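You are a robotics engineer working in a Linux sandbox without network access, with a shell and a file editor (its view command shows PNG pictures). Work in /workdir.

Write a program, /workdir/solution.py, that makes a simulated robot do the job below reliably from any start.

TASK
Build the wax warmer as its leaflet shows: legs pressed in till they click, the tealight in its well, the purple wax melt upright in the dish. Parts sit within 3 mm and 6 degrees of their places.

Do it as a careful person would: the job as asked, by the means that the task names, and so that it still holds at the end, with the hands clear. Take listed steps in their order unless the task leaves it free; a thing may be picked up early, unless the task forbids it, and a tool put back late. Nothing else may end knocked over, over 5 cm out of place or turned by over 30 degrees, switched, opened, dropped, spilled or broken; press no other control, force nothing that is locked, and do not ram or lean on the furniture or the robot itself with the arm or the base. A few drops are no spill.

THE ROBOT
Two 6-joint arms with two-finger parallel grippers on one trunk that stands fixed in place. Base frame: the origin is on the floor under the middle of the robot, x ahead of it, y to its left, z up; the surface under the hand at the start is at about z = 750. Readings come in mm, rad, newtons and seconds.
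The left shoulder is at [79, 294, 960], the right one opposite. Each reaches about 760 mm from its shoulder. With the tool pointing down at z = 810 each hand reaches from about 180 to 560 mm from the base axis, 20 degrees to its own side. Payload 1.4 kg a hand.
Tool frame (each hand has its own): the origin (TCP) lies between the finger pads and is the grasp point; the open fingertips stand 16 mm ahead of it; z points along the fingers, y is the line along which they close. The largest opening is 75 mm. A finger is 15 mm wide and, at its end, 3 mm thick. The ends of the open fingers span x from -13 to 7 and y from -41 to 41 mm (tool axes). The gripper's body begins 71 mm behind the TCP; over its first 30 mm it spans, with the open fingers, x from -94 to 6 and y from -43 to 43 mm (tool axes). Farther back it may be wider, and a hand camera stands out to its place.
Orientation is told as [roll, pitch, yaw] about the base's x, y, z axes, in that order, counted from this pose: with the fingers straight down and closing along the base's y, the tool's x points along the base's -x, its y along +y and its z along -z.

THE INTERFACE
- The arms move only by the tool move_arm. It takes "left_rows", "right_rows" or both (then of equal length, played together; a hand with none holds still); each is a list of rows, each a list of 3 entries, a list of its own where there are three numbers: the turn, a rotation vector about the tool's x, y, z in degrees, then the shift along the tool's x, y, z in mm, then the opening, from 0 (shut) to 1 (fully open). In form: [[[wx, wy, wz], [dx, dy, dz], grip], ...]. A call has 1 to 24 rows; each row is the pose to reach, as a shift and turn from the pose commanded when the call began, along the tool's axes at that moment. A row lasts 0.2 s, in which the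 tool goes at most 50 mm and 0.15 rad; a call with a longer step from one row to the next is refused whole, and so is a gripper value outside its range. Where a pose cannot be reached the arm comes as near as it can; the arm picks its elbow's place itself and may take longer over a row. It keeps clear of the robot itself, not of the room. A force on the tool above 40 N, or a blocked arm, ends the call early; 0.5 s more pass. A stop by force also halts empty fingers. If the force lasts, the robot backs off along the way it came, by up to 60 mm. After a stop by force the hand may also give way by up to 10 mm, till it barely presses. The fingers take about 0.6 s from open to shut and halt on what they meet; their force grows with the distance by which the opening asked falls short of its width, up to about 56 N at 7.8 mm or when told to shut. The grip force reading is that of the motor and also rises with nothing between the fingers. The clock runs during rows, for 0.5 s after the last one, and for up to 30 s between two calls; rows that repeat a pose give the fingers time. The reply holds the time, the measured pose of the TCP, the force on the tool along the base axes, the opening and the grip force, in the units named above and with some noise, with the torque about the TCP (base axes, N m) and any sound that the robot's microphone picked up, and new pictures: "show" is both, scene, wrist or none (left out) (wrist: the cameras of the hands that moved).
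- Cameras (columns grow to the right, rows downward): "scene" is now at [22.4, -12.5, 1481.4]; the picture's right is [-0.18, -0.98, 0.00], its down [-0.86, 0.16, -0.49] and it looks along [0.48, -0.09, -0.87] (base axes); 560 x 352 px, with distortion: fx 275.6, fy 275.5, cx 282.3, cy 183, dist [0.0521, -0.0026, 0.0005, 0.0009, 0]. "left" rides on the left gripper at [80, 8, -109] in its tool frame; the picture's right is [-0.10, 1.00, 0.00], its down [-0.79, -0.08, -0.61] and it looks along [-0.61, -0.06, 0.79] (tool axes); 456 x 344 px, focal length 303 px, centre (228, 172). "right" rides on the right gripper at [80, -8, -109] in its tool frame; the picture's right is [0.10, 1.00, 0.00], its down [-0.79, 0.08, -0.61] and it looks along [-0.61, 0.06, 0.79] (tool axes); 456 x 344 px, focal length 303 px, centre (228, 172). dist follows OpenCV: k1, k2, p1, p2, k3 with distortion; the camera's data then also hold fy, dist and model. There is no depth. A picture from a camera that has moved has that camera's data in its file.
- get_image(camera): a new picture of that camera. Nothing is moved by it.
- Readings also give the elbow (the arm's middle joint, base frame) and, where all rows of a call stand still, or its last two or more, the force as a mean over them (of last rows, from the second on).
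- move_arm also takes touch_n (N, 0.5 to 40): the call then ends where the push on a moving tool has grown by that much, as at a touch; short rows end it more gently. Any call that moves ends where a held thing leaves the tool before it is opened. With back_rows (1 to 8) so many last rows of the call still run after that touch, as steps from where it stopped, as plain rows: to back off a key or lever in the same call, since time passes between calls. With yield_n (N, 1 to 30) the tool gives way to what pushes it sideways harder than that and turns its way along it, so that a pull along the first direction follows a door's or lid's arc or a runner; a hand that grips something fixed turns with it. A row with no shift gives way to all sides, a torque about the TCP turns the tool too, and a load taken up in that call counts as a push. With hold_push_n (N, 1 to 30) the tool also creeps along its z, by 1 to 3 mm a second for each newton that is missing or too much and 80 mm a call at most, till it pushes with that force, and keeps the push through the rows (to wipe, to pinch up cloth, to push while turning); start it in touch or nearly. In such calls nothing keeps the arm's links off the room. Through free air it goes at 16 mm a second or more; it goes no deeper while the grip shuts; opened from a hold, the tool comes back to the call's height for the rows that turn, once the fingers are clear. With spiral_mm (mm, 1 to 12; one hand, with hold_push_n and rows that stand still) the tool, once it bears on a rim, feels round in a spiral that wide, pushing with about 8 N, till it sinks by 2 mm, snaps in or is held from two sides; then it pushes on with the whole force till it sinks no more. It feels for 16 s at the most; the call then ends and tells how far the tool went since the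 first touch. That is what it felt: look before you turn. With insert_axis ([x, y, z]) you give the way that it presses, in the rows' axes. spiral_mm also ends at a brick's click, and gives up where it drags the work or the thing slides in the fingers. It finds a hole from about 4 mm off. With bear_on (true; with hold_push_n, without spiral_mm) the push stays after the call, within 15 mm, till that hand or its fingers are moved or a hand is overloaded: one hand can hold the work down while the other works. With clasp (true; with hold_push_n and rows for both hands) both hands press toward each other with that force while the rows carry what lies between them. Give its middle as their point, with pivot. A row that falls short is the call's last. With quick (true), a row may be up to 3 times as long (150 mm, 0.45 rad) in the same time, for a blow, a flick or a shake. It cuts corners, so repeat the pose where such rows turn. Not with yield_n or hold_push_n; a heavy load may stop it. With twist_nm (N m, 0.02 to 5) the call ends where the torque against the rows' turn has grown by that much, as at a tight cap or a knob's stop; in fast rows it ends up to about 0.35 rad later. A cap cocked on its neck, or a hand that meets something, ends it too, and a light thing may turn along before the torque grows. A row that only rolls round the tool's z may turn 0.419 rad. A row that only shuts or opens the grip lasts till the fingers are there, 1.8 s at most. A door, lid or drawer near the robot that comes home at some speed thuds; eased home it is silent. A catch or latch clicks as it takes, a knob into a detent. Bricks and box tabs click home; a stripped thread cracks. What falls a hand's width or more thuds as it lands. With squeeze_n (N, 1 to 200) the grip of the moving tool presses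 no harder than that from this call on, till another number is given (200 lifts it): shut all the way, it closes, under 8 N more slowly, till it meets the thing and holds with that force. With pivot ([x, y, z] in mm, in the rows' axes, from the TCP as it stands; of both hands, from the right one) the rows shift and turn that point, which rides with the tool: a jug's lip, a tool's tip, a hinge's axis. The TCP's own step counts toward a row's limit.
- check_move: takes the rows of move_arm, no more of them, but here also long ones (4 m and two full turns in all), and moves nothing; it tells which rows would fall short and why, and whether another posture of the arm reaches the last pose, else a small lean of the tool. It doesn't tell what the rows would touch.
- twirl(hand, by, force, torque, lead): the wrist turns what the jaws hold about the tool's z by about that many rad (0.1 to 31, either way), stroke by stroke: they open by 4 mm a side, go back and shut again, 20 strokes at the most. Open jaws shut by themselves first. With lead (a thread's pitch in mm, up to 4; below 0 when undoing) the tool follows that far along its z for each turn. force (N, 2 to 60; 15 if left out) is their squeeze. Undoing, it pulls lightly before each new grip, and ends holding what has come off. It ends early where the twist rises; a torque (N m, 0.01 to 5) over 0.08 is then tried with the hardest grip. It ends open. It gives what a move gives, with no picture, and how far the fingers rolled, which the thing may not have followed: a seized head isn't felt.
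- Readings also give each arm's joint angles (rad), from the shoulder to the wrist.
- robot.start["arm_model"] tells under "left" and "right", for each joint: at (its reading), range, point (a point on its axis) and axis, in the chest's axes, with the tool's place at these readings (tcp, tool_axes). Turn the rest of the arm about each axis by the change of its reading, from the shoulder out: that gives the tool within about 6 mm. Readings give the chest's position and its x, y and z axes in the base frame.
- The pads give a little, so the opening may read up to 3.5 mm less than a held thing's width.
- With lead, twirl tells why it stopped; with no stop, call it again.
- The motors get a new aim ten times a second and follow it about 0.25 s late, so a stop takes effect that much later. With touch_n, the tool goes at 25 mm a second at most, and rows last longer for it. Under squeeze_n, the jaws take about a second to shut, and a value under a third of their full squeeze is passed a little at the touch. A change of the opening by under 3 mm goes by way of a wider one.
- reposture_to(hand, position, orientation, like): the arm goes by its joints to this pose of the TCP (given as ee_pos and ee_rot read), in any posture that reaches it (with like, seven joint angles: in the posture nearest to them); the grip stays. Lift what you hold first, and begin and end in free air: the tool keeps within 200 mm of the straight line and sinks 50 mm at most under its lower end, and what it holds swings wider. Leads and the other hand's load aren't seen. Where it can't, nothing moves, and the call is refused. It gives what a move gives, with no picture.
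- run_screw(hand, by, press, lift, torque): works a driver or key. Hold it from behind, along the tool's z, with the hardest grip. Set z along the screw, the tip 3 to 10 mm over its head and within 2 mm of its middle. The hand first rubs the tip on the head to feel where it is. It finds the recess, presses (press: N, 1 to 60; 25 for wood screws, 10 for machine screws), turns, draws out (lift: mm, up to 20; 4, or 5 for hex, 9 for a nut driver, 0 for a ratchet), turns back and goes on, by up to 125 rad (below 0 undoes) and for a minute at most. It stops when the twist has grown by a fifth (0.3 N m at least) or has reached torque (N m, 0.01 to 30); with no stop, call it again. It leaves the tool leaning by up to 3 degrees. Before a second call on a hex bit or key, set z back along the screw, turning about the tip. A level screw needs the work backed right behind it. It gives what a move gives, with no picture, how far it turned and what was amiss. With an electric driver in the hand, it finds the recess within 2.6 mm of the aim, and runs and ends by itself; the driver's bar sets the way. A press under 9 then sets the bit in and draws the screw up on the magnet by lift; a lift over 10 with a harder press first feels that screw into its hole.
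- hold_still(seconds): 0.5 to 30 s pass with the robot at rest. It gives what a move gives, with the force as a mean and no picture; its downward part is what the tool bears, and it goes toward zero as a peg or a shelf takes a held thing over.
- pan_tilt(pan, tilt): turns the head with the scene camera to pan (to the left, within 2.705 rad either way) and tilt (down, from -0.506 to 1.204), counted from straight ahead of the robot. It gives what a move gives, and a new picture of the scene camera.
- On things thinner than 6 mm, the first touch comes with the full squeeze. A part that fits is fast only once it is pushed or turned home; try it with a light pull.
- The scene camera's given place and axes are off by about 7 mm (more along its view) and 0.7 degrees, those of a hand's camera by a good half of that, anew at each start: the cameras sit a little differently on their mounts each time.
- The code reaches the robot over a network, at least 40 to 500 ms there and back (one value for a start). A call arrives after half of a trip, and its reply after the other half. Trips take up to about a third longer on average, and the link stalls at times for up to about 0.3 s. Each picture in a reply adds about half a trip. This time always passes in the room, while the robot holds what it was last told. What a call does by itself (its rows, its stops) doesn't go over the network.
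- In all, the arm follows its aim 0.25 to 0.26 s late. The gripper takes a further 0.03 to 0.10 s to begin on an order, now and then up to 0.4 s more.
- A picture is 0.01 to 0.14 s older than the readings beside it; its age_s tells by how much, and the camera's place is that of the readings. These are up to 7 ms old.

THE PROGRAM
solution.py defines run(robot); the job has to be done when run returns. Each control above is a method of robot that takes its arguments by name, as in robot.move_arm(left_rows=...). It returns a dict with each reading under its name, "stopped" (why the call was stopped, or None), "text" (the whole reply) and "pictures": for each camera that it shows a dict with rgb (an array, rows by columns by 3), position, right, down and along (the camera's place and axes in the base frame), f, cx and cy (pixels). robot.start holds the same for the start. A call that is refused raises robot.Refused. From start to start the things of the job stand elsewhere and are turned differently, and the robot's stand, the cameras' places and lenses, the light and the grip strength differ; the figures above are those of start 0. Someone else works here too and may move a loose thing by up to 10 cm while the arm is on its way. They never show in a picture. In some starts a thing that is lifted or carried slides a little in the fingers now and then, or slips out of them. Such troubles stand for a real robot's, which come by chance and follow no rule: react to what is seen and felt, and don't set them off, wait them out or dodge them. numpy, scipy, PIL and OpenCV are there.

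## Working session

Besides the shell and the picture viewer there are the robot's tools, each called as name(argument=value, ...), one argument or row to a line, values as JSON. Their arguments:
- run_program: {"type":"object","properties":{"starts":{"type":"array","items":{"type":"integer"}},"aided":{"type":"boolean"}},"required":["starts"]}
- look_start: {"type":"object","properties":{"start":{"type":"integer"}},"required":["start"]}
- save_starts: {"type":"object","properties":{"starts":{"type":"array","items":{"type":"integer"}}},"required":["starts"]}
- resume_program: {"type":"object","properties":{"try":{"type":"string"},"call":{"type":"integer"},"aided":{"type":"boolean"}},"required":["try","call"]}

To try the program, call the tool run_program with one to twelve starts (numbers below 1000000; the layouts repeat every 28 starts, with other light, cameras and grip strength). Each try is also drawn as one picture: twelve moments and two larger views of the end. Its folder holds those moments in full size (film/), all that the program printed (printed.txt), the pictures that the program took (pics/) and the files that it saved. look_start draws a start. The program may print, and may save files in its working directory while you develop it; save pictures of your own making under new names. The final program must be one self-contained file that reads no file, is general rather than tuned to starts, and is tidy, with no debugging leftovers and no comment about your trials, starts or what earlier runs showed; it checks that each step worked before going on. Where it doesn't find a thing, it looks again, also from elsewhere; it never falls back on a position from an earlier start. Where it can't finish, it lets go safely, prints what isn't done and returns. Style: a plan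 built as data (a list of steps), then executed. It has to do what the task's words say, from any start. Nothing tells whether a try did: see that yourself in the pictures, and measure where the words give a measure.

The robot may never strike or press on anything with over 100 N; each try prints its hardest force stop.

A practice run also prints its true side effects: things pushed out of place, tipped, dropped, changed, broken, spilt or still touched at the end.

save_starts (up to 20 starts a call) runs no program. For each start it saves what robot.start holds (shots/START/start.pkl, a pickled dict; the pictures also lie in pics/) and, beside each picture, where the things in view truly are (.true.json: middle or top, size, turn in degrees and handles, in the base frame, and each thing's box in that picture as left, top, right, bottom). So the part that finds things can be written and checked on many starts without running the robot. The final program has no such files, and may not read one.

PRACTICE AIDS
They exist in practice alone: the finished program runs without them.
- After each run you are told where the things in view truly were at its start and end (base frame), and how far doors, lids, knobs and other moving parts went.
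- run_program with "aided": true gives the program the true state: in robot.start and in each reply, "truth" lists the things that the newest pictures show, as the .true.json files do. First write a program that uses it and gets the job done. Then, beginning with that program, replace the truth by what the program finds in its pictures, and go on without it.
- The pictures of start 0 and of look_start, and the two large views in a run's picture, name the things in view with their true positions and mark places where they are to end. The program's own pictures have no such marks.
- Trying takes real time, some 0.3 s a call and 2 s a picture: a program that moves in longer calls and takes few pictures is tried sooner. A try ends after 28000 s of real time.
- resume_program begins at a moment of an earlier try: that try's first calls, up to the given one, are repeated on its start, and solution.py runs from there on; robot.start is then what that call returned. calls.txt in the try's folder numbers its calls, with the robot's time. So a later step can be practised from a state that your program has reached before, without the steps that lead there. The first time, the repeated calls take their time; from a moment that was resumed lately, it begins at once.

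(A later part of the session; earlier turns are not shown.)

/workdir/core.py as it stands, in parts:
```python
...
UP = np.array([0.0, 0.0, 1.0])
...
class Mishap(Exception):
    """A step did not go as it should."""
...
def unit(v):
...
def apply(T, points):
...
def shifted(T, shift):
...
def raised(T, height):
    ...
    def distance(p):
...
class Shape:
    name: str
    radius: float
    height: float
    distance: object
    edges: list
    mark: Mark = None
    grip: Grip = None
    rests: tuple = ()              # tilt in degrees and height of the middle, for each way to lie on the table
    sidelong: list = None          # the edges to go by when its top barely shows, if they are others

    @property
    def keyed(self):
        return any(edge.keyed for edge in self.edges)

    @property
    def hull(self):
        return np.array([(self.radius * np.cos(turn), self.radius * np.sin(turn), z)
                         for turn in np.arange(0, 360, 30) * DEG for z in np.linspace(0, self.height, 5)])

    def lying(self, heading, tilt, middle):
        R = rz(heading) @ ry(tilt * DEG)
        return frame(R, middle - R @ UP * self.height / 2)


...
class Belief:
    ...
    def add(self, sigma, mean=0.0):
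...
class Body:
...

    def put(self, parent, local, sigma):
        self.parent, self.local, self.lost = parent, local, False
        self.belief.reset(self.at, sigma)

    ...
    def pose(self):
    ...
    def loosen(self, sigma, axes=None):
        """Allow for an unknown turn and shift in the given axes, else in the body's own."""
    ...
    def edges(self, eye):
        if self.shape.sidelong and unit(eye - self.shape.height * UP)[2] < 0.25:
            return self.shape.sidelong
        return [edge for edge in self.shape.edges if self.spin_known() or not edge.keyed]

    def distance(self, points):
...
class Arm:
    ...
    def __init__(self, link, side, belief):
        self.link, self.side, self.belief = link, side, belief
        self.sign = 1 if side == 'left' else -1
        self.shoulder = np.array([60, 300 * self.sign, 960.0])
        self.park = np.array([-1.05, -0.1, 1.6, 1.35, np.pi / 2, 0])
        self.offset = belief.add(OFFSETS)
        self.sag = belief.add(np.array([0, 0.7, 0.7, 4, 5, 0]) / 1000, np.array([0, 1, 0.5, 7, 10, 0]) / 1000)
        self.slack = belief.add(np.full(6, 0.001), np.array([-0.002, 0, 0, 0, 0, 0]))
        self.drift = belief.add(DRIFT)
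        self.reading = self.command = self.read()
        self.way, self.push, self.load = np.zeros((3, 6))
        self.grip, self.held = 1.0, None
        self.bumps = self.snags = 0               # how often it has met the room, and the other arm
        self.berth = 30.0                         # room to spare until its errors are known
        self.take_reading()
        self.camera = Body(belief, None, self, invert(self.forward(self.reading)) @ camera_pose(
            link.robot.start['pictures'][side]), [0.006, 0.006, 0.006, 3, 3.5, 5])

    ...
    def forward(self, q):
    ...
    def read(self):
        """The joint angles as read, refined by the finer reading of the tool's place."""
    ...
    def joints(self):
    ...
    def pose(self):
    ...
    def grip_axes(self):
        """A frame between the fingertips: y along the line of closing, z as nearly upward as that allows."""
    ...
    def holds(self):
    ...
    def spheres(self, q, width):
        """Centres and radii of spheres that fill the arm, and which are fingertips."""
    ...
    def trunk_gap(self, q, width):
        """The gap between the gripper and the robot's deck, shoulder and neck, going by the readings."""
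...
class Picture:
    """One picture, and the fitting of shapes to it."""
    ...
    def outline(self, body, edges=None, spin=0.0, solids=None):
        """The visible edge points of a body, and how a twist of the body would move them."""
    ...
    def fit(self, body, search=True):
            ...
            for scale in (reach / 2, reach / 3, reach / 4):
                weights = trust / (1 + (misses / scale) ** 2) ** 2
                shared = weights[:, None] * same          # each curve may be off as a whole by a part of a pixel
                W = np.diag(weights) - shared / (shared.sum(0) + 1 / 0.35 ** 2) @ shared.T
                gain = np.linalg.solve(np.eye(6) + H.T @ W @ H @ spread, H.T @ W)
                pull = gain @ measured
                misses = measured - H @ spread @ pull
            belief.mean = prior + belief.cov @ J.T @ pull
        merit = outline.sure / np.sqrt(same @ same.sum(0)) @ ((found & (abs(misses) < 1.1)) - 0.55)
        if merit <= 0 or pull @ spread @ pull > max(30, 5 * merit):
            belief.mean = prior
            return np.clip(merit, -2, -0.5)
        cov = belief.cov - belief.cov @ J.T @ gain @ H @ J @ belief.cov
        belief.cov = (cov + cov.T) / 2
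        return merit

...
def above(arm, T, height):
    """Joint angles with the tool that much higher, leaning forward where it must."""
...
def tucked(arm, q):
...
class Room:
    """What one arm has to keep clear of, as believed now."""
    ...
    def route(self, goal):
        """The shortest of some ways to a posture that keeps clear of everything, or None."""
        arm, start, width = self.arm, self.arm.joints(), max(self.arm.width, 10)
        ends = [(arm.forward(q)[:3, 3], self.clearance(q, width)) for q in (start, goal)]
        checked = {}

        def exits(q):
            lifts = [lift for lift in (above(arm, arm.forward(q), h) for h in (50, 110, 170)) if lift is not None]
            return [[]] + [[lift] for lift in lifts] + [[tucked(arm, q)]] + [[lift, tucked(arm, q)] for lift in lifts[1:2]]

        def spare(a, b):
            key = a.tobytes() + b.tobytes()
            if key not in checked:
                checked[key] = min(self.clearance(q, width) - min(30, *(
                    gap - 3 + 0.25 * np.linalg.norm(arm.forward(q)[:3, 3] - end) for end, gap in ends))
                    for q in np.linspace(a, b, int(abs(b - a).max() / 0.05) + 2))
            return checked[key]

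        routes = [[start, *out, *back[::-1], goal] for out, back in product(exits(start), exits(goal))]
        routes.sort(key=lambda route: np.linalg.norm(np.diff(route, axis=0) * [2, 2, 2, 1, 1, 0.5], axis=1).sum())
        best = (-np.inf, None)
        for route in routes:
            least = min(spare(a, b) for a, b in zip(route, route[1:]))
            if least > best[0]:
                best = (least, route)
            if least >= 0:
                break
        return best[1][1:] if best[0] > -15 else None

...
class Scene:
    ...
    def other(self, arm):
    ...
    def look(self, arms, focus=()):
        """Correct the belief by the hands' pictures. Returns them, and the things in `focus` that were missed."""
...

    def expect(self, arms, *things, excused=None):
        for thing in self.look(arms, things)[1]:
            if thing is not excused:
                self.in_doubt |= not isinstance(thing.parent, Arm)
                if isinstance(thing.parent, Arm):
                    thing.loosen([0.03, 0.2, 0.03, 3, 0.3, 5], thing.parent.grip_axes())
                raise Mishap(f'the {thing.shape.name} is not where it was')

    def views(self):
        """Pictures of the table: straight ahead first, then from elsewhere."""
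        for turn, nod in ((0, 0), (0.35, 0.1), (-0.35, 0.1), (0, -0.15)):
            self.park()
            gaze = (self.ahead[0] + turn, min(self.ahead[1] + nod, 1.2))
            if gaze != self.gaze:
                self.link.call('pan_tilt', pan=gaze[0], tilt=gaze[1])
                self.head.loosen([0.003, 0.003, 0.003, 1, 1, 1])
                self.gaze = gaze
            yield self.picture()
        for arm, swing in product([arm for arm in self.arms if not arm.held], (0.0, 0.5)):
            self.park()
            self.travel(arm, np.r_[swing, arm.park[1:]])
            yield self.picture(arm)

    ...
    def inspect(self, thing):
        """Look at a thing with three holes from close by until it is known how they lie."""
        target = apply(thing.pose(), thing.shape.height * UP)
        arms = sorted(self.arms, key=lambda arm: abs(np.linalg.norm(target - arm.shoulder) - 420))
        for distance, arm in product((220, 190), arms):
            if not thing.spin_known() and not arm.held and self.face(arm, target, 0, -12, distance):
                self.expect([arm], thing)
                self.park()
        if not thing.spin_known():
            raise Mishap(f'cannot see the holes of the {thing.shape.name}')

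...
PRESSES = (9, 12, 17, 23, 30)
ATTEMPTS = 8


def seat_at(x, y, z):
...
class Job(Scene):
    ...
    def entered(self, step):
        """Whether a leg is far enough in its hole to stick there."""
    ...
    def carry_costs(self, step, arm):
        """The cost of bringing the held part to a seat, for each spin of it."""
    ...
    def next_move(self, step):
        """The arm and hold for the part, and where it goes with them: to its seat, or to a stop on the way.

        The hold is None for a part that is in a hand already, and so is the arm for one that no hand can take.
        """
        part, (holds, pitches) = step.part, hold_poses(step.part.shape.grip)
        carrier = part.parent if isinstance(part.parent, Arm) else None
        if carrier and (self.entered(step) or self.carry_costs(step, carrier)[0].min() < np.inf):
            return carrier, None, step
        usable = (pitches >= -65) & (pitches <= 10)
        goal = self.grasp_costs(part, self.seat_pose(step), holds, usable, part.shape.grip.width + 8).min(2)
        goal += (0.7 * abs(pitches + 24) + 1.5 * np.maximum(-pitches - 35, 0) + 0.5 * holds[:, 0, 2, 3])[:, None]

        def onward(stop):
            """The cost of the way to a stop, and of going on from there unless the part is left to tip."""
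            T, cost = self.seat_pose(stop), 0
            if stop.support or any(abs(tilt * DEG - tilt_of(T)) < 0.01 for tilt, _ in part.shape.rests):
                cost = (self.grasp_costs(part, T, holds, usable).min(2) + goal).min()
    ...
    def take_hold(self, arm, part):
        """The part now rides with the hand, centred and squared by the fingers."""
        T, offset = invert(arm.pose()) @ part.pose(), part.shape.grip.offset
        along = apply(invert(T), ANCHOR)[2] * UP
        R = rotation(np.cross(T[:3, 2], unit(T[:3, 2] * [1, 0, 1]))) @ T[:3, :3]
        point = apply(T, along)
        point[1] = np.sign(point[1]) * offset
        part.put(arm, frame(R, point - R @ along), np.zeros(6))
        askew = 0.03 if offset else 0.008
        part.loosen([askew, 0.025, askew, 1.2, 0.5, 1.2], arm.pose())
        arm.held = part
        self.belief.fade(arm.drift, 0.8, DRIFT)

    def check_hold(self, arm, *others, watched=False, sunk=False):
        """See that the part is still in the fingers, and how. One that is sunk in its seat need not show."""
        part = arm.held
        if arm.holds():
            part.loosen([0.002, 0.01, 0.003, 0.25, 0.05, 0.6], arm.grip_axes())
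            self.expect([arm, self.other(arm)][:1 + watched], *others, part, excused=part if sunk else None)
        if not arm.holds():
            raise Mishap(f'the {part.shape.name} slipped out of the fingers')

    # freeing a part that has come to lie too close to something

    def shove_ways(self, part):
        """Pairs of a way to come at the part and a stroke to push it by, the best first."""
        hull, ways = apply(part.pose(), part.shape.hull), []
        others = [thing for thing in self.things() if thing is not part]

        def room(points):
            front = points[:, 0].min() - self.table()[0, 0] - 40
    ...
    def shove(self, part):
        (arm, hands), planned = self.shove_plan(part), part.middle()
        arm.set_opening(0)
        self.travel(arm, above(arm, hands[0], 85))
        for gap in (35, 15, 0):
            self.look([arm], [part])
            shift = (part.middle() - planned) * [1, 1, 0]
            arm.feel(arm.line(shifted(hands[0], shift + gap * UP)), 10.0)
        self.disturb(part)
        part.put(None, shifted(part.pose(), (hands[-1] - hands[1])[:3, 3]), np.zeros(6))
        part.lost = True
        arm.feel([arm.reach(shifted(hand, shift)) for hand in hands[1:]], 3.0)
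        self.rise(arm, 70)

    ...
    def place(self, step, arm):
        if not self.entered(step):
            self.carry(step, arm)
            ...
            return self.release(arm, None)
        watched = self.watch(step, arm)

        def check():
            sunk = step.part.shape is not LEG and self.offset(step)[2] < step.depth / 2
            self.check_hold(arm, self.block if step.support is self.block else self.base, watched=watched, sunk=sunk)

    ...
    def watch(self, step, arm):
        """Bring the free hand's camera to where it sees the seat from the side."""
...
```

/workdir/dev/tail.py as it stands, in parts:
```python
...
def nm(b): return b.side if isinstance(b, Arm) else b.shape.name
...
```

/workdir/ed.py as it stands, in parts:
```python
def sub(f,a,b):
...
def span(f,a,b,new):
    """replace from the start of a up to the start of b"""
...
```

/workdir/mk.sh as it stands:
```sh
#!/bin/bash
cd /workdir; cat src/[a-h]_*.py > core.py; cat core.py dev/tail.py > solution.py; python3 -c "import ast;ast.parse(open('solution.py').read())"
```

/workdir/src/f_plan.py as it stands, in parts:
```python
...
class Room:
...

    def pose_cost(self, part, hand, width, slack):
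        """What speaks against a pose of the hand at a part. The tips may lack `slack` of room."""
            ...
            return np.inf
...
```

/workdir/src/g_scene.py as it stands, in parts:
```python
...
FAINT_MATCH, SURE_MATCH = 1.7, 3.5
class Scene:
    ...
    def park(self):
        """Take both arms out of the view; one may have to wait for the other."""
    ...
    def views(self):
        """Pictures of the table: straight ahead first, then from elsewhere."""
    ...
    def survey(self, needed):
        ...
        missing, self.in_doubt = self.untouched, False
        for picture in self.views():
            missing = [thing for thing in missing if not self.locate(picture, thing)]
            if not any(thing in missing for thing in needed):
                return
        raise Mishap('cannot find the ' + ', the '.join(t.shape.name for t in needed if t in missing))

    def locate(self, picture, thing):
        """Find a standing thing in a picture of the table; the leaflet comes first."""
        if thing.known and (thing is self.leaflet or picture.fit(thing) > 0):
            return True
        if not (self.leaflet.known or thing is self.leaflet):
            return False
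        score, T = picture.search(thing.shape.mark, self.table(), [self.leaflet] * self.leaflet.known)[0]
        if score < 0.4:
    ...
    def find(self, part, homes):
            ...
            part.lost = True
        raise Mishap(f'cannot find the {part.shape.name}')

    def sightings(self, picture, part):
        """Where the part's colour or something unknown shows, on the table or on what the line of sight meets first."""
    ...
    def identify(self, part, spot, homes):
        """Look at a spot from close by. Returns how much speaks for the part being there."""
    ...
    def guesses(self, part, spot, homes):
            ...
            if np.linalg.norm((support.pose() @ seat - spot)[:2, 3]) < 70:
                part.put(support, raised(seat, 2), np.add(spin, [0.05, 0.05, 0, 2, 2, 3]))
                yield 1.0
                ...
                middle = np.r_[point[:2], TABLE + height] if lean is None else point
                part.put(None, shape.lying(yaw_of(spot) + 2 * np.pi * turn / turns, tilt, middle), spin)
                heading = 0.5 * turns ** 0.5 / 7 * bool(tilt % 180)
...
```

View /workdir/v/a.png

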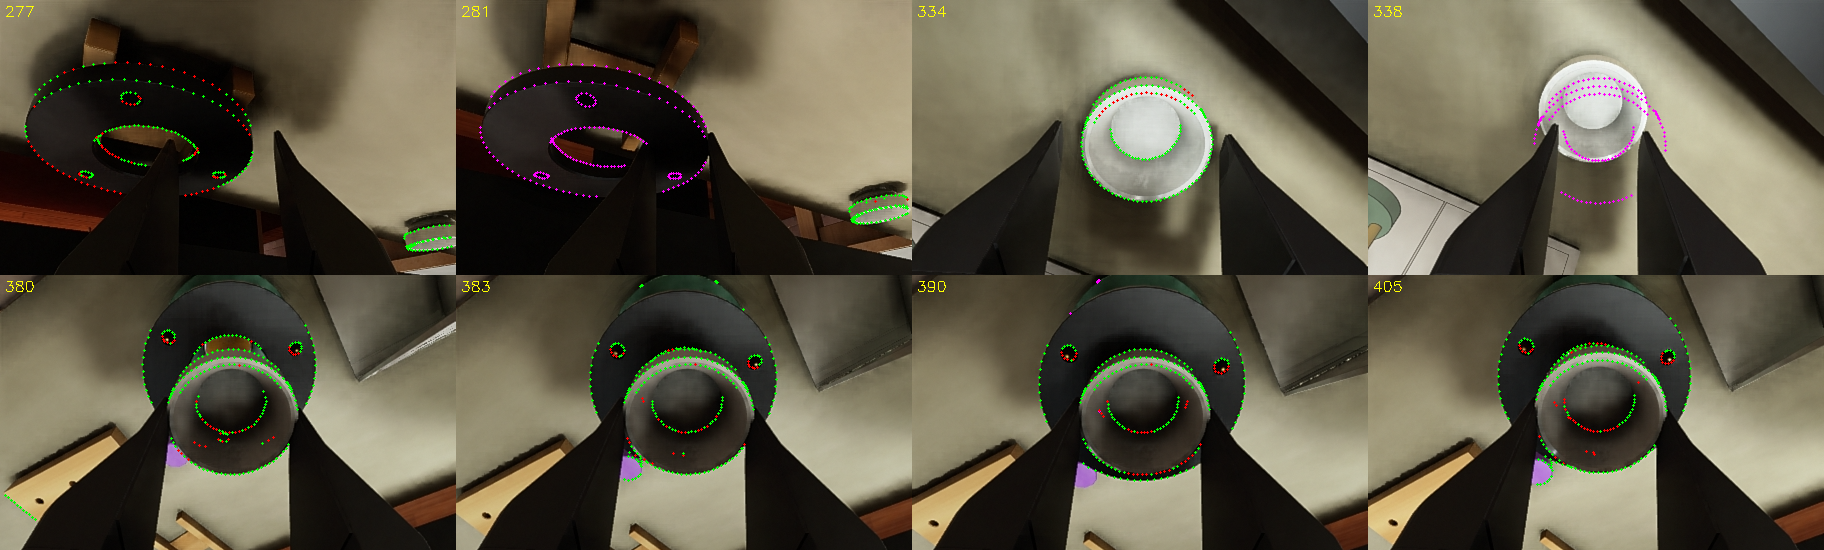

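```bash
cd /workdir && cat > dev/heights.py <<'E'
import sys,glob,re
for d in sorted(glob.glob(f'/workdir/runs/{sys.argv[1]}*')):
    out=[];cur=None
    for l in open(d+'/dbg.txt'):
        m=re.match(r'GRASP (?:held )?(.*?)(?: (left|right) pitch|\s\[)',l)
        if m:
            name=m.group(1); side=(m.group(2) or ('left' if cur and cur[1]=='l' else 'right'))[0]; cur=[name.split()[0],side,0,False,0]; out.append(cur)
        if l.startswith('place') and cur: cur[3]=True
        if l.startswith(('release','MISHAP')) and cur: cur[3]=False
        m=re.match(r'\s+#(\d+) ([lr]) n(\d+) p \[\s*(\S+)\s+(\S+)\s+([\d.]+)\s*\]',l)
        if m and cur and cur[3] and m.group(2)==cur[1]: cur[2]=max(cur[2],float(m.group(6))); cur[4]+=int(m.group(3))
    print(d.split('/')[-1],' '.join(f'{c[0][:4]}:{c[2]:.0f}/{c[4]}' for c in out if c[2]))
E
python3 dev/heights.py 036; cat dev/replay.py
```

```text
036_start29 teal:1038/102 firs:866/86 seco:1029/146 thir:873/53 ring:916/57 dish:1087/109 melt:1019/95
036_start34 teal:1006/80 teal:916/33 firs:871/58 seco:981/113 thir:870/102 ring:813/5 ring:928/81 dish:815/5 dish:1070/90 dish:1105/78 dish:1103/80 dish:1102/81 dish:985/58 melt:939/78
036_start61 teal:832/74 firs:871/114 seco:868/75 thir:937/71 ring:913/72 dish:973/110 melt:942/93
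036_start63 teal:841/83 firs:1012/89 seco:875/75 thir:1014/84 ring:943/105 dish:1064/100 melt:940/53
036_start64 teal:835/41 firs:923/92 seco:873/89 thir:886/119 ring:914/82 dish:918/112 melt:947/117
036_start65 teal:830/107 firs:883/68 seco:882/76 thir:862/50 ring:818/20 ring:911/64 dish:913/61 melt:982/114
036_start67 teal:829/44 firs:1049/98 seco:1046/115 thir:861/75 ring:914/79 ring:912/42 dish:1060/90 melt:935/42
036_start68 teal:831/49 firs:867/112 seco:876/58 thir:898/120 ring:912/97 dish:916/51 melt:936/84
036_start70 teal:833/82 firs:883/47 seco:865/94 thir:869/88 ring:913/85 dish:916/52 melt:931/98
036_start71 teal:830/75 firs:884/70 seco:938/75 thir:934/65 ring:911/126 dish:919/40 melt:938/159
036_start72 teal:831/94 firs:863/108 seco:940/124 thir:869/102 ring:836/17 ring:806/5 ring:1011/74 ring:945/41 ring:918/105 dish:1021/81 melt:1040/109
036_start73 teal:930/189 teal:833/3 teal:832/5 teal:834/5 teal:832/5 teal:830/5 teal:1049/64 teal:1030/109 firs:864/90 seco:868/80 thir:873/84 ring:915/114 dish:917/54 melt:1044/85
# replay.py RUN upto [python statements]: runs solution.py on the recorded replies; log in /tmp/dbg.txt
import sys,pickle,glob,cv2,numpy as np,os
sys.path.insert(0,'/workdir'); import solution as S
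R,_=pickle.load(open(sorted(glob.glob(f'/workdir/runs/{sys.argv[1]}*'))[-1]+'/rec.pkl','rb'))
for n,kw,r in R:
    if isinstance(r,dict):
        for c in r['pictures'].values(): c['rgb']=cv2.imdecode(np.frombuffer(c['rgb'],np.uint8),1)
class End(BaseException): pass
class Fake:
    class Refused(Exception): pass
    start=R[0][2]; i=0
    def __getattr__(s,name):
        def f(**kw):
            s.i+=1
            if s.i>int(sys.argv[2]) or s.i>=len(R) or R[s.i][0]!=name: print('end at',s.i,name); raise End
            if isinstance(R[s.i][2],str): raise s.Refused(R[s.i][2])
            return R[s.i][2]
        return f
if len(sys.argv)>3: exec(sys.argv[3],S.__dict__)
os.chdir('/tmp')
try: S.run(Fake())
except End: S.finish()
```

```bash
cd /workdir && cat > /tmp/why.py <<'E'
_route = Room.route
def why(self, q, width):
    arm=self.arm; centres, radii, _ = arm.spheres(q, width); load = apply(arm.forward(q), self.load)
    c=np.vstack([centres, load]); r=np.r_[radii, np.zeros(len(load))]; p=c-self.corner
    d={'table':p[:,2],'wall':-p[:,0],'other':(np.linalg.norm(c[:, None] - self.other[0], axis=2) - self.other[1]).min(1) - self.apart}
    for th,T in self.things: d[th.shape.name]=th.shape.distance(apply(T,c))
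    d={k:(v-r).min() for k,v in d.items()}; d['trunk']=arm.trunk_gap(q,width)+10
    k=min(d,key=d.get); return f'{k}:{d[k]:.0f}'
def route(self, goal):
    r=_route(self, goal); arm=self.arm
    if arm.held and r and max(arm.forward(q)[2,3] for q in r)>970:
        import pickle
        print('HIGH', nm(arm.held), arm.side, arm.pose()[:3,3], '->', arm.forward(goal)[:3,3], 'q', np.round(arm.joints(),1), np.round(goal,1), [arm.forward(q)[:3,3] for q in r])
        w=max(arm.width,10)
        for h0,h1 in ((0,0),(50,0),(110,50)):
            a=above(arm,arm.pose(),h0); b=above(arm,arm.forward(goal),h1)
            if a is None or b is None: print('  ',h0,h1,'none', a is None, b is None); continue
            print('  ',h0,h1,' '.join(why(self,q,w) for q in np.linspace(a,b,9)))
    return r
Room.route=route
E
(python3 dev/replay.py 036_start29 460 "$(cat /tmp/why.py)" > /tmp/w29.txt 2>&1 &) ; cp /tmp/why.py /tmp/why2.py; python3 dev/replay.py 036_start67 470 "$(cat /tmp/why.py)" > /tmp/w67.txt 2>&1; sleep 15; cat /tmp/w29.txt /tmp/w67.txt | cut -c1-330
```

```text
HIGH tealight right [ 335.3 -433.5  806.1] -> [ 513.6 -111.7  834.9] q [-0.4  0.2  2.4  0.1  1.6  0.1] [0.4 0.7 1.4 0.6 1.6 0. ] [array([ 300.5, -199.4, 1057.1]), array([ 513.6, -111.7,  944.9]), array([ 513.6, -111.7,  834.9])]
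   0 0 table:33 table:39 leaflet:15 leaflet:-13 leaflet:-37 leaflet:-56 leaflet:-56 leaflet:-22 leaflet:27
   50 0 trunk:62 leaflet:64 leaflet:32 leaflet:3 leaflet:-24 leaflet:-45 leaflet:-49 leaflet:-20 leaflet:27
   110 50 trunk:107 leaflet:85 leaflet:53 leaflet:24 leaflet:-3 leaflet:-25 leaflet:-35 leaflet:-15 leaflet:27
HIGH leg left [504.1  60.1 845.3] -> [ 522.7 -146.7  870.4] q [ 0.5  0.5  1.9 -0.1  1.6  0. ] [ 0.8  1.   0.9  0.3  1.5 -0.1] [array([ 288.6,  174.7, 1057.1]), array([ 522.7, -146.7,  870.4])]
   0 0 leg block:14 leg block:19 leg block:23 leg block:26 leg:21 leg:3 leg:9 tealight:27 leaflet:22
   50 0 leg block:64 leg block:65 leg block:64 leg:53 leg:27 leg:5 leg:11 leg:33 leaflet:22
   110 50 wall:102 wall:90 wall:81 leg:67 leg:44 leg:28 leg:25 leg:40 leaflet:22
HIGH dish right [ 315.9 -340.   816.6] -> [ 516.9 -115.4  919.4] q [-0.1  0.   2.5  0.3  1.7  0.2] [0.4 0.7 1.  1.  1.6 0. ] [array([ 318.4, -335. , 1057.1]), array([ 516.9, -115.4, 1089.4]), array([ 516.9, -115.4,  919.4])]
   0 0 table:33 table:50 leaflet:30 leaflet:4 leaflet:-18 leaflet:-31 leaflet:-32 leaflet:-5 leaflet:30
   50 0 trunk:73 leaflet:79 leaflet:51 leaflet:25 leaflet:1 leaflet:-20 leaflet:-23 leaflet:-6 leaflet:30
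   110 50 trunk:73 leaflet:100 leaflet:73 leaflet:47 leaflet:22 leaflet:0 leaflet:-5 leaflet:1 leaflet:32
HIGH melt right [ 335.5 -222.7  813.5] -> [ 513.2 -116.4  937.9] q [ 0.3  0.1  2.5  0.1  1.5 -0.1] [0.4 0.6 1.2 0.9 1.6 0. ] [array([ 335.5, -222.7,  863.5]), array([ 513.2, -116.4, 1107.9]), array([ 513.2, -116.4,  937.9])]
   0 0 table:33 table:49 leaflet:39 leaflet:20 leaflet:8 ring:9 dish:12 leaflet:18 leaflet:27
   50 0 trunk:71 leaflet:80 leaflet:60 leaflet:40 leaflet:23 leaflet:10 leaflet:14 leaflet:20 leaflet:27
   110 50 trunk:90 leaflet:101 leaflet:82 leaflet:62 leaflet:43 leaflet:32 leaflet:26 leaflet:30 leaflet:30
HIGH leg right [647.1  -4.  858.1] -> [ 568.5 -237.8  884.7] q [0.5 1.1 1.  0.2 1.8 0.2] [0.3 0.5 1.8 0.  2.2 0.5] [array([ 311.4, -231. , 1057.1]), array([ 568.5, -237.8,  884.7])]
   0 0 leg block:12 leg:6 leg:4 leg block:26 leg block:30 leg block:33 base:37 tealight:35 leaflet:29
   50 0 wall:29 leg:9 leg:4 leg:33 wall:47 leg block:50 base:49 tealight:40 leaflet:29
   110 50 wall:29 wall:30 leg:32 wall:40 wall:48 wall:59 wall:73 leaflet:52 leaflet:29
HIGH leg right [648.8 -55.9 860.1] -> [ 550.7 -175.2  885.1] q [0.5 1.  1.  0.3 1.9 0.3] [ 0.3  0.4  1.9 -0.   1.6  0. ] [array([ 312.2, -233.9, 1057.1]), array([ 550.7, -175.2,  885.1])]
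   0 0 leg block:14 leg block:20 leg block:25 leg block:29 leg block:33 leg block:36 leg block:38 base:40 tealight:34
   50 0 wall:27 wall:31 wall:38 wall:47 leg block:56 leg block:53 leg block:49 base:46 tealight:34
   110 50 wall:22 wall:31 wall:41 wall:52 wall:64 wall:77 leg:91 leg:74 leg:61
HIGH leg right [ 648.1 -101.9  848. ] -> [ 497.9 -221.7  870.8] q [0.4 1.  1.  0.4 1.8 0.2] [ 0.2  0.3  2.1 -0.   1.5 -0. ] [array([ 497.9, -221.7,  980.8]), array([ 497.9, -221.7,  870.8])]
   0 0 leg block:17 leg block:24 leg block:30 leg block:35 leg block:39 tealight:36 tealight:31 tealight:31 tealight:33
   50 0 wall:25 wall:33 wall:45 wall:59 leg block:62 leg:51 leg:38 tealight:36 tealight:33
   110 50 wall:27 wall:37 wall:49 wall:65 leaflet:79 leg:61 leg:47 leaflet:41 leaflet:40
HIGH dish right [ 378.9 -501.3  815.4] -> [ 540.3 -212.4  918.5] q [-0.6  0.4  2.1  0.2  1.6 -0. ] [ 0.2  0.6  1.3  0.8  1.5 -0.1] [array([ 316.7, -254.5, 1057.1]), array([ 540.3, -212.4, 1028.5]), array([ 540.3, -212.4,  918.5])]
   0 0 table:33 leaflet:42 leaflet:16 leaflet:-7 leaflet:-27 leaflet:-42 leaflet:-28 leaflet:-10 leg:30
   50 0 table:83 leaflet:59 leaflet:33 leaflet:9 leaflet:-13 leaflet:-31 leaflet:-27 leaflet:-9 leg:30
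   110 50 leaflet:108 leaflet:80 leaflet:53 leaflet:29 leaflet:7 leaflet:-12 leaflet:-16 leaflet:-3 leaflet:33
```

```bash
cd /workdir && cat > /tmp/dbgfit.py <<'E'
_fe = Picture.find_edges
def fe(self, o, px, reach):
    r=_fe(self,o,px,reach)
    if self.n in (47,) and len(px)>70 and len(px)<90:
        print(self.n, reach, ' '.join(f'{x:.1f}' if f else '-' for x,f,c in zip(r[0],r[1],o.curves) if c==0))
        print('     ', ' '.join(f'{x:.1f}' if f else '-' for x,f,c in zip(r[0],r[1],o.curves) if c!=0))
    return r
Picture.find_edges=fe
E
python3 dev/replay.py 036_start73 48 "$(cat /tmp/dbgfit.py)" 2>&1 | cut -c1-330
```

```text
47 4 -1.7 0.3 0.4 0.5 0.5 0.3 0.6 0.0 -0.6 -0.6 -0.9 -0.9 -0.9 -1.4 -1.3 -0.7 -1.0 -1.0 -1.6 -1.3 -1.2 -2.1 -2.4 -2.6 -2.7 -0.8 -0.9 1.2 -1.4 -1.4 -1.4 -2.5 -2.8 -2.5 -2.5 -2.4 -2.1 -2.0 -2.0 -1.9 -1.8 -1.8 -1.6 -1.8 -1.7 -1.7 -1.6 -1.6 -1.6 -1.6 -1.6 -1.4 -1.4 -1.2 -1.5 -1.5
      0.9 2.5 2.3 2.5 2.5 2.3 2.2 2.1 1.8 2.1 1.6 1.5 1.4 1.4 1.3 1.8 1.8 1.9 - 0.8 1.3 1.6 1.4 1.1 1.0 0.6 0.3
47 2.5 -1.5 -1.9 -0.6 -1.0 -0.8 -0.8 -0.5 -0.5 -1.0 -1.0 -1.0 -1.1 -1.0 -1.2 -1.4 -0.7 -0.6 -0.9 -0.9 -1.4 -0.9 -1.2 -1.9 -2.3 -2.4 -2.5 -0.5 -0.5 1.6 -0.9 -1.5 -1.6 -1.1 -1.1 -0.9 -0.7 -0.5 -0.4 -0.4 -0.2 -0.1 -0.0 -0.2 -0.2 -0.3 -0.1 -0.2 -0.3 -0.3 -0.5 -0.6 -0.5 -0.7 -0.9 -1.4
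      -0.7 0.7 0.6 0.8 0.8 0.9 0.9 0.7 0.7 0.8 0.6 0.7 0.4 0.6 0.6 1.1 1.2 1.3 0.4 0.5 1.0 0.9 0.6 0.5 0.3 0.1 -0.2
47 2 -1.4 -1.8 -0.5 -1.0 -1.0 -0.9 -0.8 -0.8 -1.3 -1.6 -1.5 -1.6 -1.6 -1.8 -1.9 -1.3 -1.1 -1.5 -1.5 -1.9 -1.4 -1.8 - 0.2 - - -0.6 -0.4 -0.1 -0.5 -1.2 -1.3 -0.9 -0.9 -0.7 -0.5 -0.4 -0.2 -0.3 -0.1 -0.0 0.0 -0.1 -0.1 -0.2 -0.1 -0.1 -0.2 -0.2 -0.4 -0.5 -0.4 -0.6 -0.7 -1.2
      -0.5 0.7 0.5 0.7 0.8 0.7 0.7 0.6 0.4 0.7 0.4 0.4 0.2 0.3 0.3 1.0 1.0 1.1 - 0.2 0.9 0.9 0.7 0.6 0.5 0.3 0.1 -0.2
47 4 -1.4 -1.2 -0.3 -0.5 -0.5 -0.7 -0.5 -1.1 -1.6 -1.6 -1.9 -1.8 -1.9 -2.3 -1.8 -1.5 -1.9 -1.8 -2.3 -1.8 -1.9 -2.6 -2.9 -3.0 -3.1 -1.0 -1.1 1.1 -1.4 -1.3 -1.2 -2.3 -2.4 -2.0 -2.0 -1.9 -1.7 -1.5 -1.5 -1.4 -1.3 -1.2 -1.1 -1.3 -1.2 -1.1 -1.0 -1.0 -1.0 -1.0 -1.0 -0.9 -0.9 -0.8 -1.0 -1.1
      0.5 1.8 1.4 1.6 1.5 1.3 1.2 1.0 0.7 1.1 0.6 0.5 0.4 0.4 0.3 0.9 1.0 1.0 - 0.1 0.7 0.9 0.6 0.4 0.3 -0.0 -0.3
47 2.5 -1.6 -1.9 -0.6 -1.0 -0.9 -0.8 -0.6 -0.6 -1.1 -1.2 -1.1 -1.3 -1.2 -1.4 -1.5 -0.9 -0.8 -1.2 -1.1 -1.6 -1.1 -1.4 -2.1 -2.5 -2.6 -2.7 -0.6 -0.6 -0.4 -0.9 -1.5 -1.6 -1.1 -1.1 -0.9 -0.7 -0.5 -0.4 -0.4 -0.2 -0.1 -0.1 -0.3 -0.2 -0.3 -0.2 -0.2 -0.3 -0.4 -0.5 -0.6 -0.5 -0.7 -0.9 -1.4
      -0.7 0.6 0.4 0.7 0.7 0.8 0.7 0.6 0.6 0.6 0.4 0.5 0.2 0.4 0.5 0.9 1.0 1.1 0.2 0.4 0.9 0.8 0.5 0.4 0.2 -0.0 -0.3
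47 2 -1.5 -1.9 -0.7 -1.1 -1.1 -1.0 -0.8 -0.8 -1.4 -1.6 -1.5 -1.6 -1.5 -1.8 -1.9 -1.2 -1.1 -1.5 -1.5 -1.9 -1.5 -1.8 - 0.1 - - -0.7 -0.5 -0.3 -0.6 -1.2 -1.3 -0.8 -0.8 -0.6 -0.5 -0.3 -0.2 -0.2 -0.1 -0.0 0.0 -0.1 -0.1 -0.2 -0.1 -0.1 -0.3 -0.3 -0.5 -0.6 -0.5 -0.7 -0.8 -1.3
      -0.8 0.5 0.3 0.6 0.6 0.6 0.6 0.4 0.3 0.6 0.3 0.3 0.1 0.2 0.2 0.8 0.9 1.0 - 0.1 0.8 0.8 0.6 0.6 0.4 0.2 0.1 -0.2
47 2 -1.0 -1.5 -1.0 -1.2 -1.2 -1.3 -1.0 -1.7 -2.2 -2.0 -2.1 -2.1 - - -1.8 -1.7 -2.0 -2.0 - -1.9 - - -0.1 - 0.8 -0.8 -0.4 -0.3 -0.3 -1.0 -1.1 -0.6 -0.6 -0.5 -0.3 -0.2 -0.0 -0.1 0.0 0.1 0.2 -0.0 0.0 -0.0 0.1 0.0 -0.0 -0.0 -0.2 -0.3 -0.2 -0.3 -0.4 -0.9
      -0.4 0.9 0.4 0.6 0.6 0.6 0.5 0.4 0.2 0.6 0.1 0.1 -0.0 0.0 0.1 0.7 0.8 0.9 - 0.0 0.8 0.8 0.6 0.6 0.4 0.3 0.1 -0.1
end at 49 move_arm
```

```bash
cd /workdir && cp -r src src_v5 && cat > /tmp/e.py <<'E'
from ed import *
# A: tolerance
sub('e', """        merit = outline.sure / np.sqrt(same @ same.sum(0)) @ ((found & (abs(misses) < 1.1)) - 0.55)
""", """        close = abs(misses) < np.maximum(1.1, 0.8 * np.linalg.norm(outline.motion[:, 0, 3:], axis=1))
        merit = outline.sure / np.sqrt(same @ same.sum(0)) @ ((found & close) - 0.55)
""")
# B: a lost part is judged by the same edges in every pose
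sub('c', """    def put(self, parent, local, sigma):
        self.parent, self.local, self.lost = parent, local, False
""", """    def put(self, parent, local, sigma, lost=False):
        self.parent, self.local, self.lost = parent, local, lost
""")
sub('c', "if self.shape.sidelong and unit(eye - self.shape.height * UP)[2] < 0.25:",
         "if self.shape.sidelong and (self.lost or unit(eye - self.shape.height * UP)[2] < 0.25):")
sub('b', "# the edges to go by when its top barely shows, if they are others",
         "# other edges to go by when its top barely shows, or to tell how it lies")
span('g', "        for picture in self.views():\n            spots += self.sightings(picture, part)", "        raise Mishap(f'cannot find the {part.shape.name}')",
"""        for picture in self.views():
            spots += self.sightings(picture, part)
            best = (FAINT_MATCH, None)
            for spot in sorted(spots, key=lambda spot: np.linalg.norm(spot[:2, 3] - last[:2])):
                if part.lost and all(np.linalg.norm(spot - old) > 12 for old in tried):
                    tried.append(spot)
                    merit = self.identify(part, spot, homes)
                    part.lost, best = merit <= SURE_MATCH, max(best, (merit, spot), key=lambda match: match[0])
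            if part.lost and best[1] is not None:
                part.lost = self.identify(part, best[1], homes) <= FAINT_MATCH
            if not part.lost:
                return self.park()
""")
sub('g', "part.put(support, raised(seat, 2), np.add(spin, [0.05, 0.05, 0, 2, 2, 3]))", "part.put(support, raised(seat, 2), np.add(spin, [0.05, 0.05, 0, 2, 2, 3]), lost=True)")
sub('g', "2 * np.pi * turn / turns, tilt, middle), spin)", "2 * np.pi * turn / turns, tilt, middle), spin, lost=True)")
sub('h', """        part.put(None, shifted(part.pose(), (hands[-1] - hands[1])[:3, 3]), np.zeros(6))
        part.lost = True
""", """        part.put(None, shifted(part.pose(), (hands[-1] - hands[1])[:3, 3]), np.zeros(6), lost=True)
""")
E
python3 /tmp/e.py; cat ed.py; sed -n '/def find/,/def sightings/p' src/g_scene.py; grep -n "\.known" src/*.py
```

```text
def sub(f,a,b):
    import glob
    f=glob.glob(f'/workdir/src/{f}_*.py')[0] if len(f)==1 else '/workdir/'+f
    s=open(f).read(); assert s.count(a)==1,(f,a,s.count(a)); open(f,'w').write(s.replace(a,b))
def span(f,a,b,new):
    """replace from the start of a up to the start of b"""
    import glob
    f=glob.glob(f'/workdir/src/{f}_*.py')[0] if len(f)==1 else '/workdir/'+f
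    s=open(f).read(); assert s.count(a)==1,(f,a,s.count(a)); i=s.index(a); j=s.index(b,i+len(a)) if b else len(s)
    open(f,'w').write(s[:i]+new+s[j:])
    def find(self, part, homes):
        """Search for a part, in its homes (support, pose), where it was left and wherever it shows, and see how it lies."""
        spots, tried, last = [support.pose() @ seat for support, seat in homes], [], part.middle()
        if last[2] < TABLE + 35:
            spots.append(frame(rz(bearing_of(part.pose())), last))
        for picture in self.views():
            spots += self.sightings(picture, part)
            best = (FAINT_MATCH, None)
            for spot in sorted(spots, key=lambda spot: np.linalg.norm(spot[:2, 3] - last[:2])):
                if part.lost and all(np.linalg.norm(spot - old) > 12 for old in tried):
                    tried.append(spot)
                    merit = self.identify(part, spot, homes)
                    part.lost, best = merit <= SURE_MATCH, max(best, (merit, spot), key=lambda match: match[0])
            if part.lost and best[1] is not None:
                part.lost = self.identify(part, best[1], homes) <= FAINT_MATCH
            if not part.lost:
                return self.park()
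        raise Mishap(f'cannot find the {part.shape.name}')

    def sightings(self, picture, part):
src/c_belief.py:37:        return not self.lost and (self.parent is None or self.parent.known)
src/g_scene.py:24:        return [thing for thing in self.bodies if thing.known]
src/g_scene.py:34:        if not self.leaflet.known:
src/g_scene.py:40:        if not self.leaflet.known:
src/g_scene.py:149:        if thing.known and (thing is self.leaflet or picture.fit(thing) > 0):
src/g_scene.py:151:        if not (self.leaflet.known or thing is self.leaflet):
src/g_scene.py:153:        score, T = picture.search(thing.shape.mark, self.table(), [self.leaflet] * self.leaflet.known)[0]
src/g_scene.py:156:        if thing.known:
src/g_scene.py:164:        sigma = [0.002, 0.002, spin, 15, 15, 6 if thing is self.ring and thing.known else 0.3]
src/h_job.py:41:                  key=lambda leg: (leg.known and leg.parent is self.block, away(leg.pose())))
src/h_job.py:414:            if not part.known:
src/h_job.py:429:            if part.known:
```

```bash
cd /workdir && cat > /tmp/e.py <<'E'
from ed import *
span('h', "    def check_hold(self, arm, *others", "    # freeing a part that has come to lie", '''    def check_hold(self, arm, landmarks=(), watched=False, sunk=False):
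        """See that the part is still in the fingers, and how, and that one of some landmarks is in its place.

        A part that is sunk in its seat need not show, nor one that is being put down because it did not.
        """
        part, missed = arm.held, []
        if arm.holds():
            part.loosen([0.002, 0.01, 0.003, 0.25, 0.05, 0.6], arm.grip_axes())
            missed = self.look([arm, self.other(arm)][:1 + watched], [*landmarks, part])[1]
        if not arm.holds():
            raise Mishap(f'the {part.shape.name} slipped out of the fingers')
        if landmarks and all(thing in missed for thing in landmarks):
            self.in_doubt = True
            raise Mishap(f'the {landmarks[0].shape.name} is not where it was')
        arm.unseen = arm.unseen + 1 if part in missed and not sunk else 0
        if 0 < arm.unseen <= PATIENCE:
            part.loosen([0.03, 0.2, 0.03, 3, 0.3, 5], arm.grip_axes())
            raise Mishap(f'cannot make out the {part.shape.name} in the fingers')

''')
sub('h', "ATTEMPTS = 8\n", "ATTEMPTS = 8\nPATIENCE = 2                       # looks that miss a held part before it is put down to be found anew\n")
sub('h', "        arm.held = part\n", "        arm.held, arm.unseen = part, 0\n")
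sub('d', "        self.grip, self.held = 1.0, None\n", "        self.grip, self.held = 1.0, None\n        self.unseen = 0                           # looks in a row that have missed what it holds\n")
sub('h', """        if carrier and (self.entered(step) or self.carry_costs(step, carrier)[0].min() < np.inf):
            return carrier, None, step
""", """        if carrier and self.entered(step):
            return carrier, None, step
        if carrier and carrier.unseen < PATIENCE and self.carry_costs(step, carrier)[0].min() < np.inf:
            return carrier, None, step
""")
sub('h', """        watched = self.watch(step, arm)

""", """        watched = self.watch(step, arm)
        landmarks = [self.block] if step.support is self.block else [self.base] + [self.ring] * (self.ring in self.mounted)

""")
sub('h', "self.check_hold(arm, self.block if step.support is self.block else self.base, watched=watched, sunk=sunk)", "self.check_hold(arm, landmarks, watched, sunk)")
span('g', "    def expect(self, arms", "    def views(self)", "")
sub('g', """                self.expect([arm], thing)
""", """                if self.look([arm], [thing])[1]:
                    raise Mishap(f'the {thing.shape.name} is not where it was')
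""")
sub('f', """        routes = [[start, *out, *back[::-1], goal] for out, back in product(exits(start), exits(goal))]
        routes.sort(key=lambda route: np.linalg.norm(np.diff(route, axis=0) * [2, 2, 2, 1, 1, 0.5], axis=1).sum())
        best = (-np.inf, None)
        for route in routes:
""", """        def length(route):
            height = max(arm.forward(q)[2, 3] for q in route) if arm.held else 0
            return np.linalg.norm(np.diff(route, axis=0) * [2, 2, 2, 1, 1, 0.5], axis=1).sum() + 0.015 * height

        routes, best = [], (-np.inf, None)
        for out, back in product(exits(start), exits(goal)):
            bends = [[np.r_[a[-1][0], b[-1][1:]]] for a, b in ((out, back), (back, out)) if arm.held]
            routes += [out + bend + back[::-1] for bend in [[], *bends]]
        for route in sorted(routes, key=length):
""")
sub('f', """            return [[]] + [[lift] for lift in lifts] + [[tucked(arm, q)]] + [[lift, tucked(arm, q)] for lift in lifts[1:2]]
""", """            tuck = tucked(arm, q)
            return [[q], *([q, lift] for lift in lifts), [q, tuck], *([q, lift, tuck] for lift in lifts[1:2])]
""")
sub('f', '''"""The shortest of some ways to a posture that keeps clear of everything, or None."""''',
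 '''"""The shortest of some ways to a posture that keeps clear of everything, or None. A load is kept low."""''')
E
python3 /tmp/e.py; ./mk.sh; grep -n "in_doubt" src/*.py
cat > /tmp/why3.py <<'E'
_route = Room.route
def route(self, goal):
    import time; t=time.process_time()
    r=_route(self, goal); arm=self.arm
    if arm.held and r: print('ROUTE', nm(arm.held), arm.side, arm.pose()[:3,3], '->', [arm.forward(q)[:3,3].round().tolist() for q in r], '%.1fs'%(time.process_time()-t))
    return r
Room.route=route
E
python3 dev/replay.py 036_start73 150 "$(cat /tmp/why3.py)" 2>&1 | tail -5 | cut -c1-250; grep -n "teali\|MISHAP" /tmp/dbg.txt | tail -32 | cut -c1-150
```

```text
src/g_scene.py:21:        self.wall_gap, self.in_doubt = 97.0, False
src/g_scene.py:132:        missing, self.in_doubt = self.untouched, False
src/h_job.py:221:            self.in_doubt = True
src/h_job.py:420:        if self.in_doubt or not any(arm.held for arm in self.arms):
ROUTE tealight left [ 279.7 -195.   797.7] -> [[280.0, -195.0, 848.0], [468.0, -56.0, 848.0], [498.0, -76.0, 831.0]] 0.4s
end at 49 hold_still
8:  pic #5 s [white 0.61 0.55] leafl(33 73 d0.4) [green 0.98 0.33] base(35 100 d5.7) base(77 100 d2.5) [wood 0.89 0.53] leg b(12 100 d2.5) [black 0.92
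27:  pic #26 s base(77 100 d0.8) leg b(12 100 d0.0) ring(47 100 d0.1) dish(39 100 d0.0) teali(16 71 d0.2) melt(17 100 d0.1)
28:GRASP tealight in its well left pitch 30 h 24 head -70 q [ 1.1  1.   1.3  0.4  1.5 -0.1] to [503.7 -80.5 767. ] cpu 23
34:  pic #32 l teali(56 98 d3.1)
36:  pic #35 l teali(64 100 d2.3)
40:  pic #40 l teali(69 100 d0.5)
42:  pic #43 l teali(71 98 d0.8)
46:  pic #47 l teali(82 63 d0.4)
54:END tealight [509.4 -86.1 907.9] 32 tilt 6.5
```

```bash
cd /workdir && python3 - <<'E'
s=open('src_v5/f_plan.py').read(); i=s.index('    def route(self, goal)'); j=s.index('    def pose_cost')
import textwrap
open('/tmp/oldroute.py','w').write(textwrap.dedent(s[i:j])+'\nRoom.route=route\n')
E
python3 dev/replay.py 036_start73 112 "$(cat /tmp/oldroute.py)" 2>&1 | tail -5 | cut -c1-250; grep -n "teali\|MISHAP\|= off" /tmp/dbg.txt | tail -22 | cut -c1-150
python3 dev/replay.py 036_start70 70 "$(cat /tmp/oldroute.py)" 2>&1 | tail -5 | cut -c1-250; grep -n "WEIGH" /tmp/dbg.txt
```

```text
the left hand met something; trying again
end at 113 move_arm
70:  pic #71 r base(97 92 d0.1) teali(23 0 d0.1)
71:  = off [ 0.2 -1.8 10.9] tilt 0.4 in hand [ 2.3 -0.1 20.9] -30.1
76:  pic #77 l base(104 88 d0.4) teali(82 60 d0.1)
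77:  pic #78 r base(96 94 d0.2) teali(23 0 d0.1)
78:  = off [-1.2 -0.3  6.9] tilt 0.3 in hand [ 2.2 -0.1 21. ] -29.8
82:  pic #83 l base(112 83 d0.5) teali(83 95 d0.2)
83:  pic #84 r base(94 93 d0.1) teali(23 25 d0.2)
84:  = off [ 0.4 -0.3  3.8] tilt 0.8 in hand [ 2.1 -0.2 21.2] -29.3
88:  pic #89 l base(107 96 d0.5) teali(83 70 d0.2)
89:  pic #90 r base(97 92 d0.1) teali(23 0 d0.2)
90:  = off [-0.2 -0.3  9.3] tilt 0.3 in hand [ 2.1 -0.2 21.1] -29.6
94:  pic #95 l base(107 88 d0.3) teali(83 80 d0.1)
95:  pic #96 r base(94 93 d0.1) teali(23 25 d0.1)
96:  = off [ 1.5 -1.5  4. ] tilt 0.4 in hand [ 2.1 -0.2 21.1] -29.4
102:  pic #103 l base(112 96 d0.2) teali(83 64 d0.1)
103:  pic #104 r base(97 92 d0.1) teali(23 0 d0.1)
104:  = off [0.9 0.1 9.7] tilt 0.2 in hand [ 2.1 -0.2 21.1] -29.7
109:  pic #110 l base(107 90 d0.3) teali(80 50 d1.2)
110:  pic #111 r base(96 94 d0.1) teali(26 0 d1.2)
111:  = off [-1.6  0.3  5.9] tilt 0.1 in hand [ 2.9 -0.2 22. ] -29.6
113:MISHAP the left hand met something
120:END tealight [502.6 -76.9 843.5] 32 tilt 0.4
the tealight is not where it was; trying again
end at 71 hold_still
53:  WEIGH tealight merit -1.9 middle [455.5 -58.2 758. ] tilt 0 dir -32 on None cpu 62
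64:  WEIGH tealight merit 9.5 middle [367.3 -36.5 757.8] tilt 2 dir 4 on None cpu 80
```

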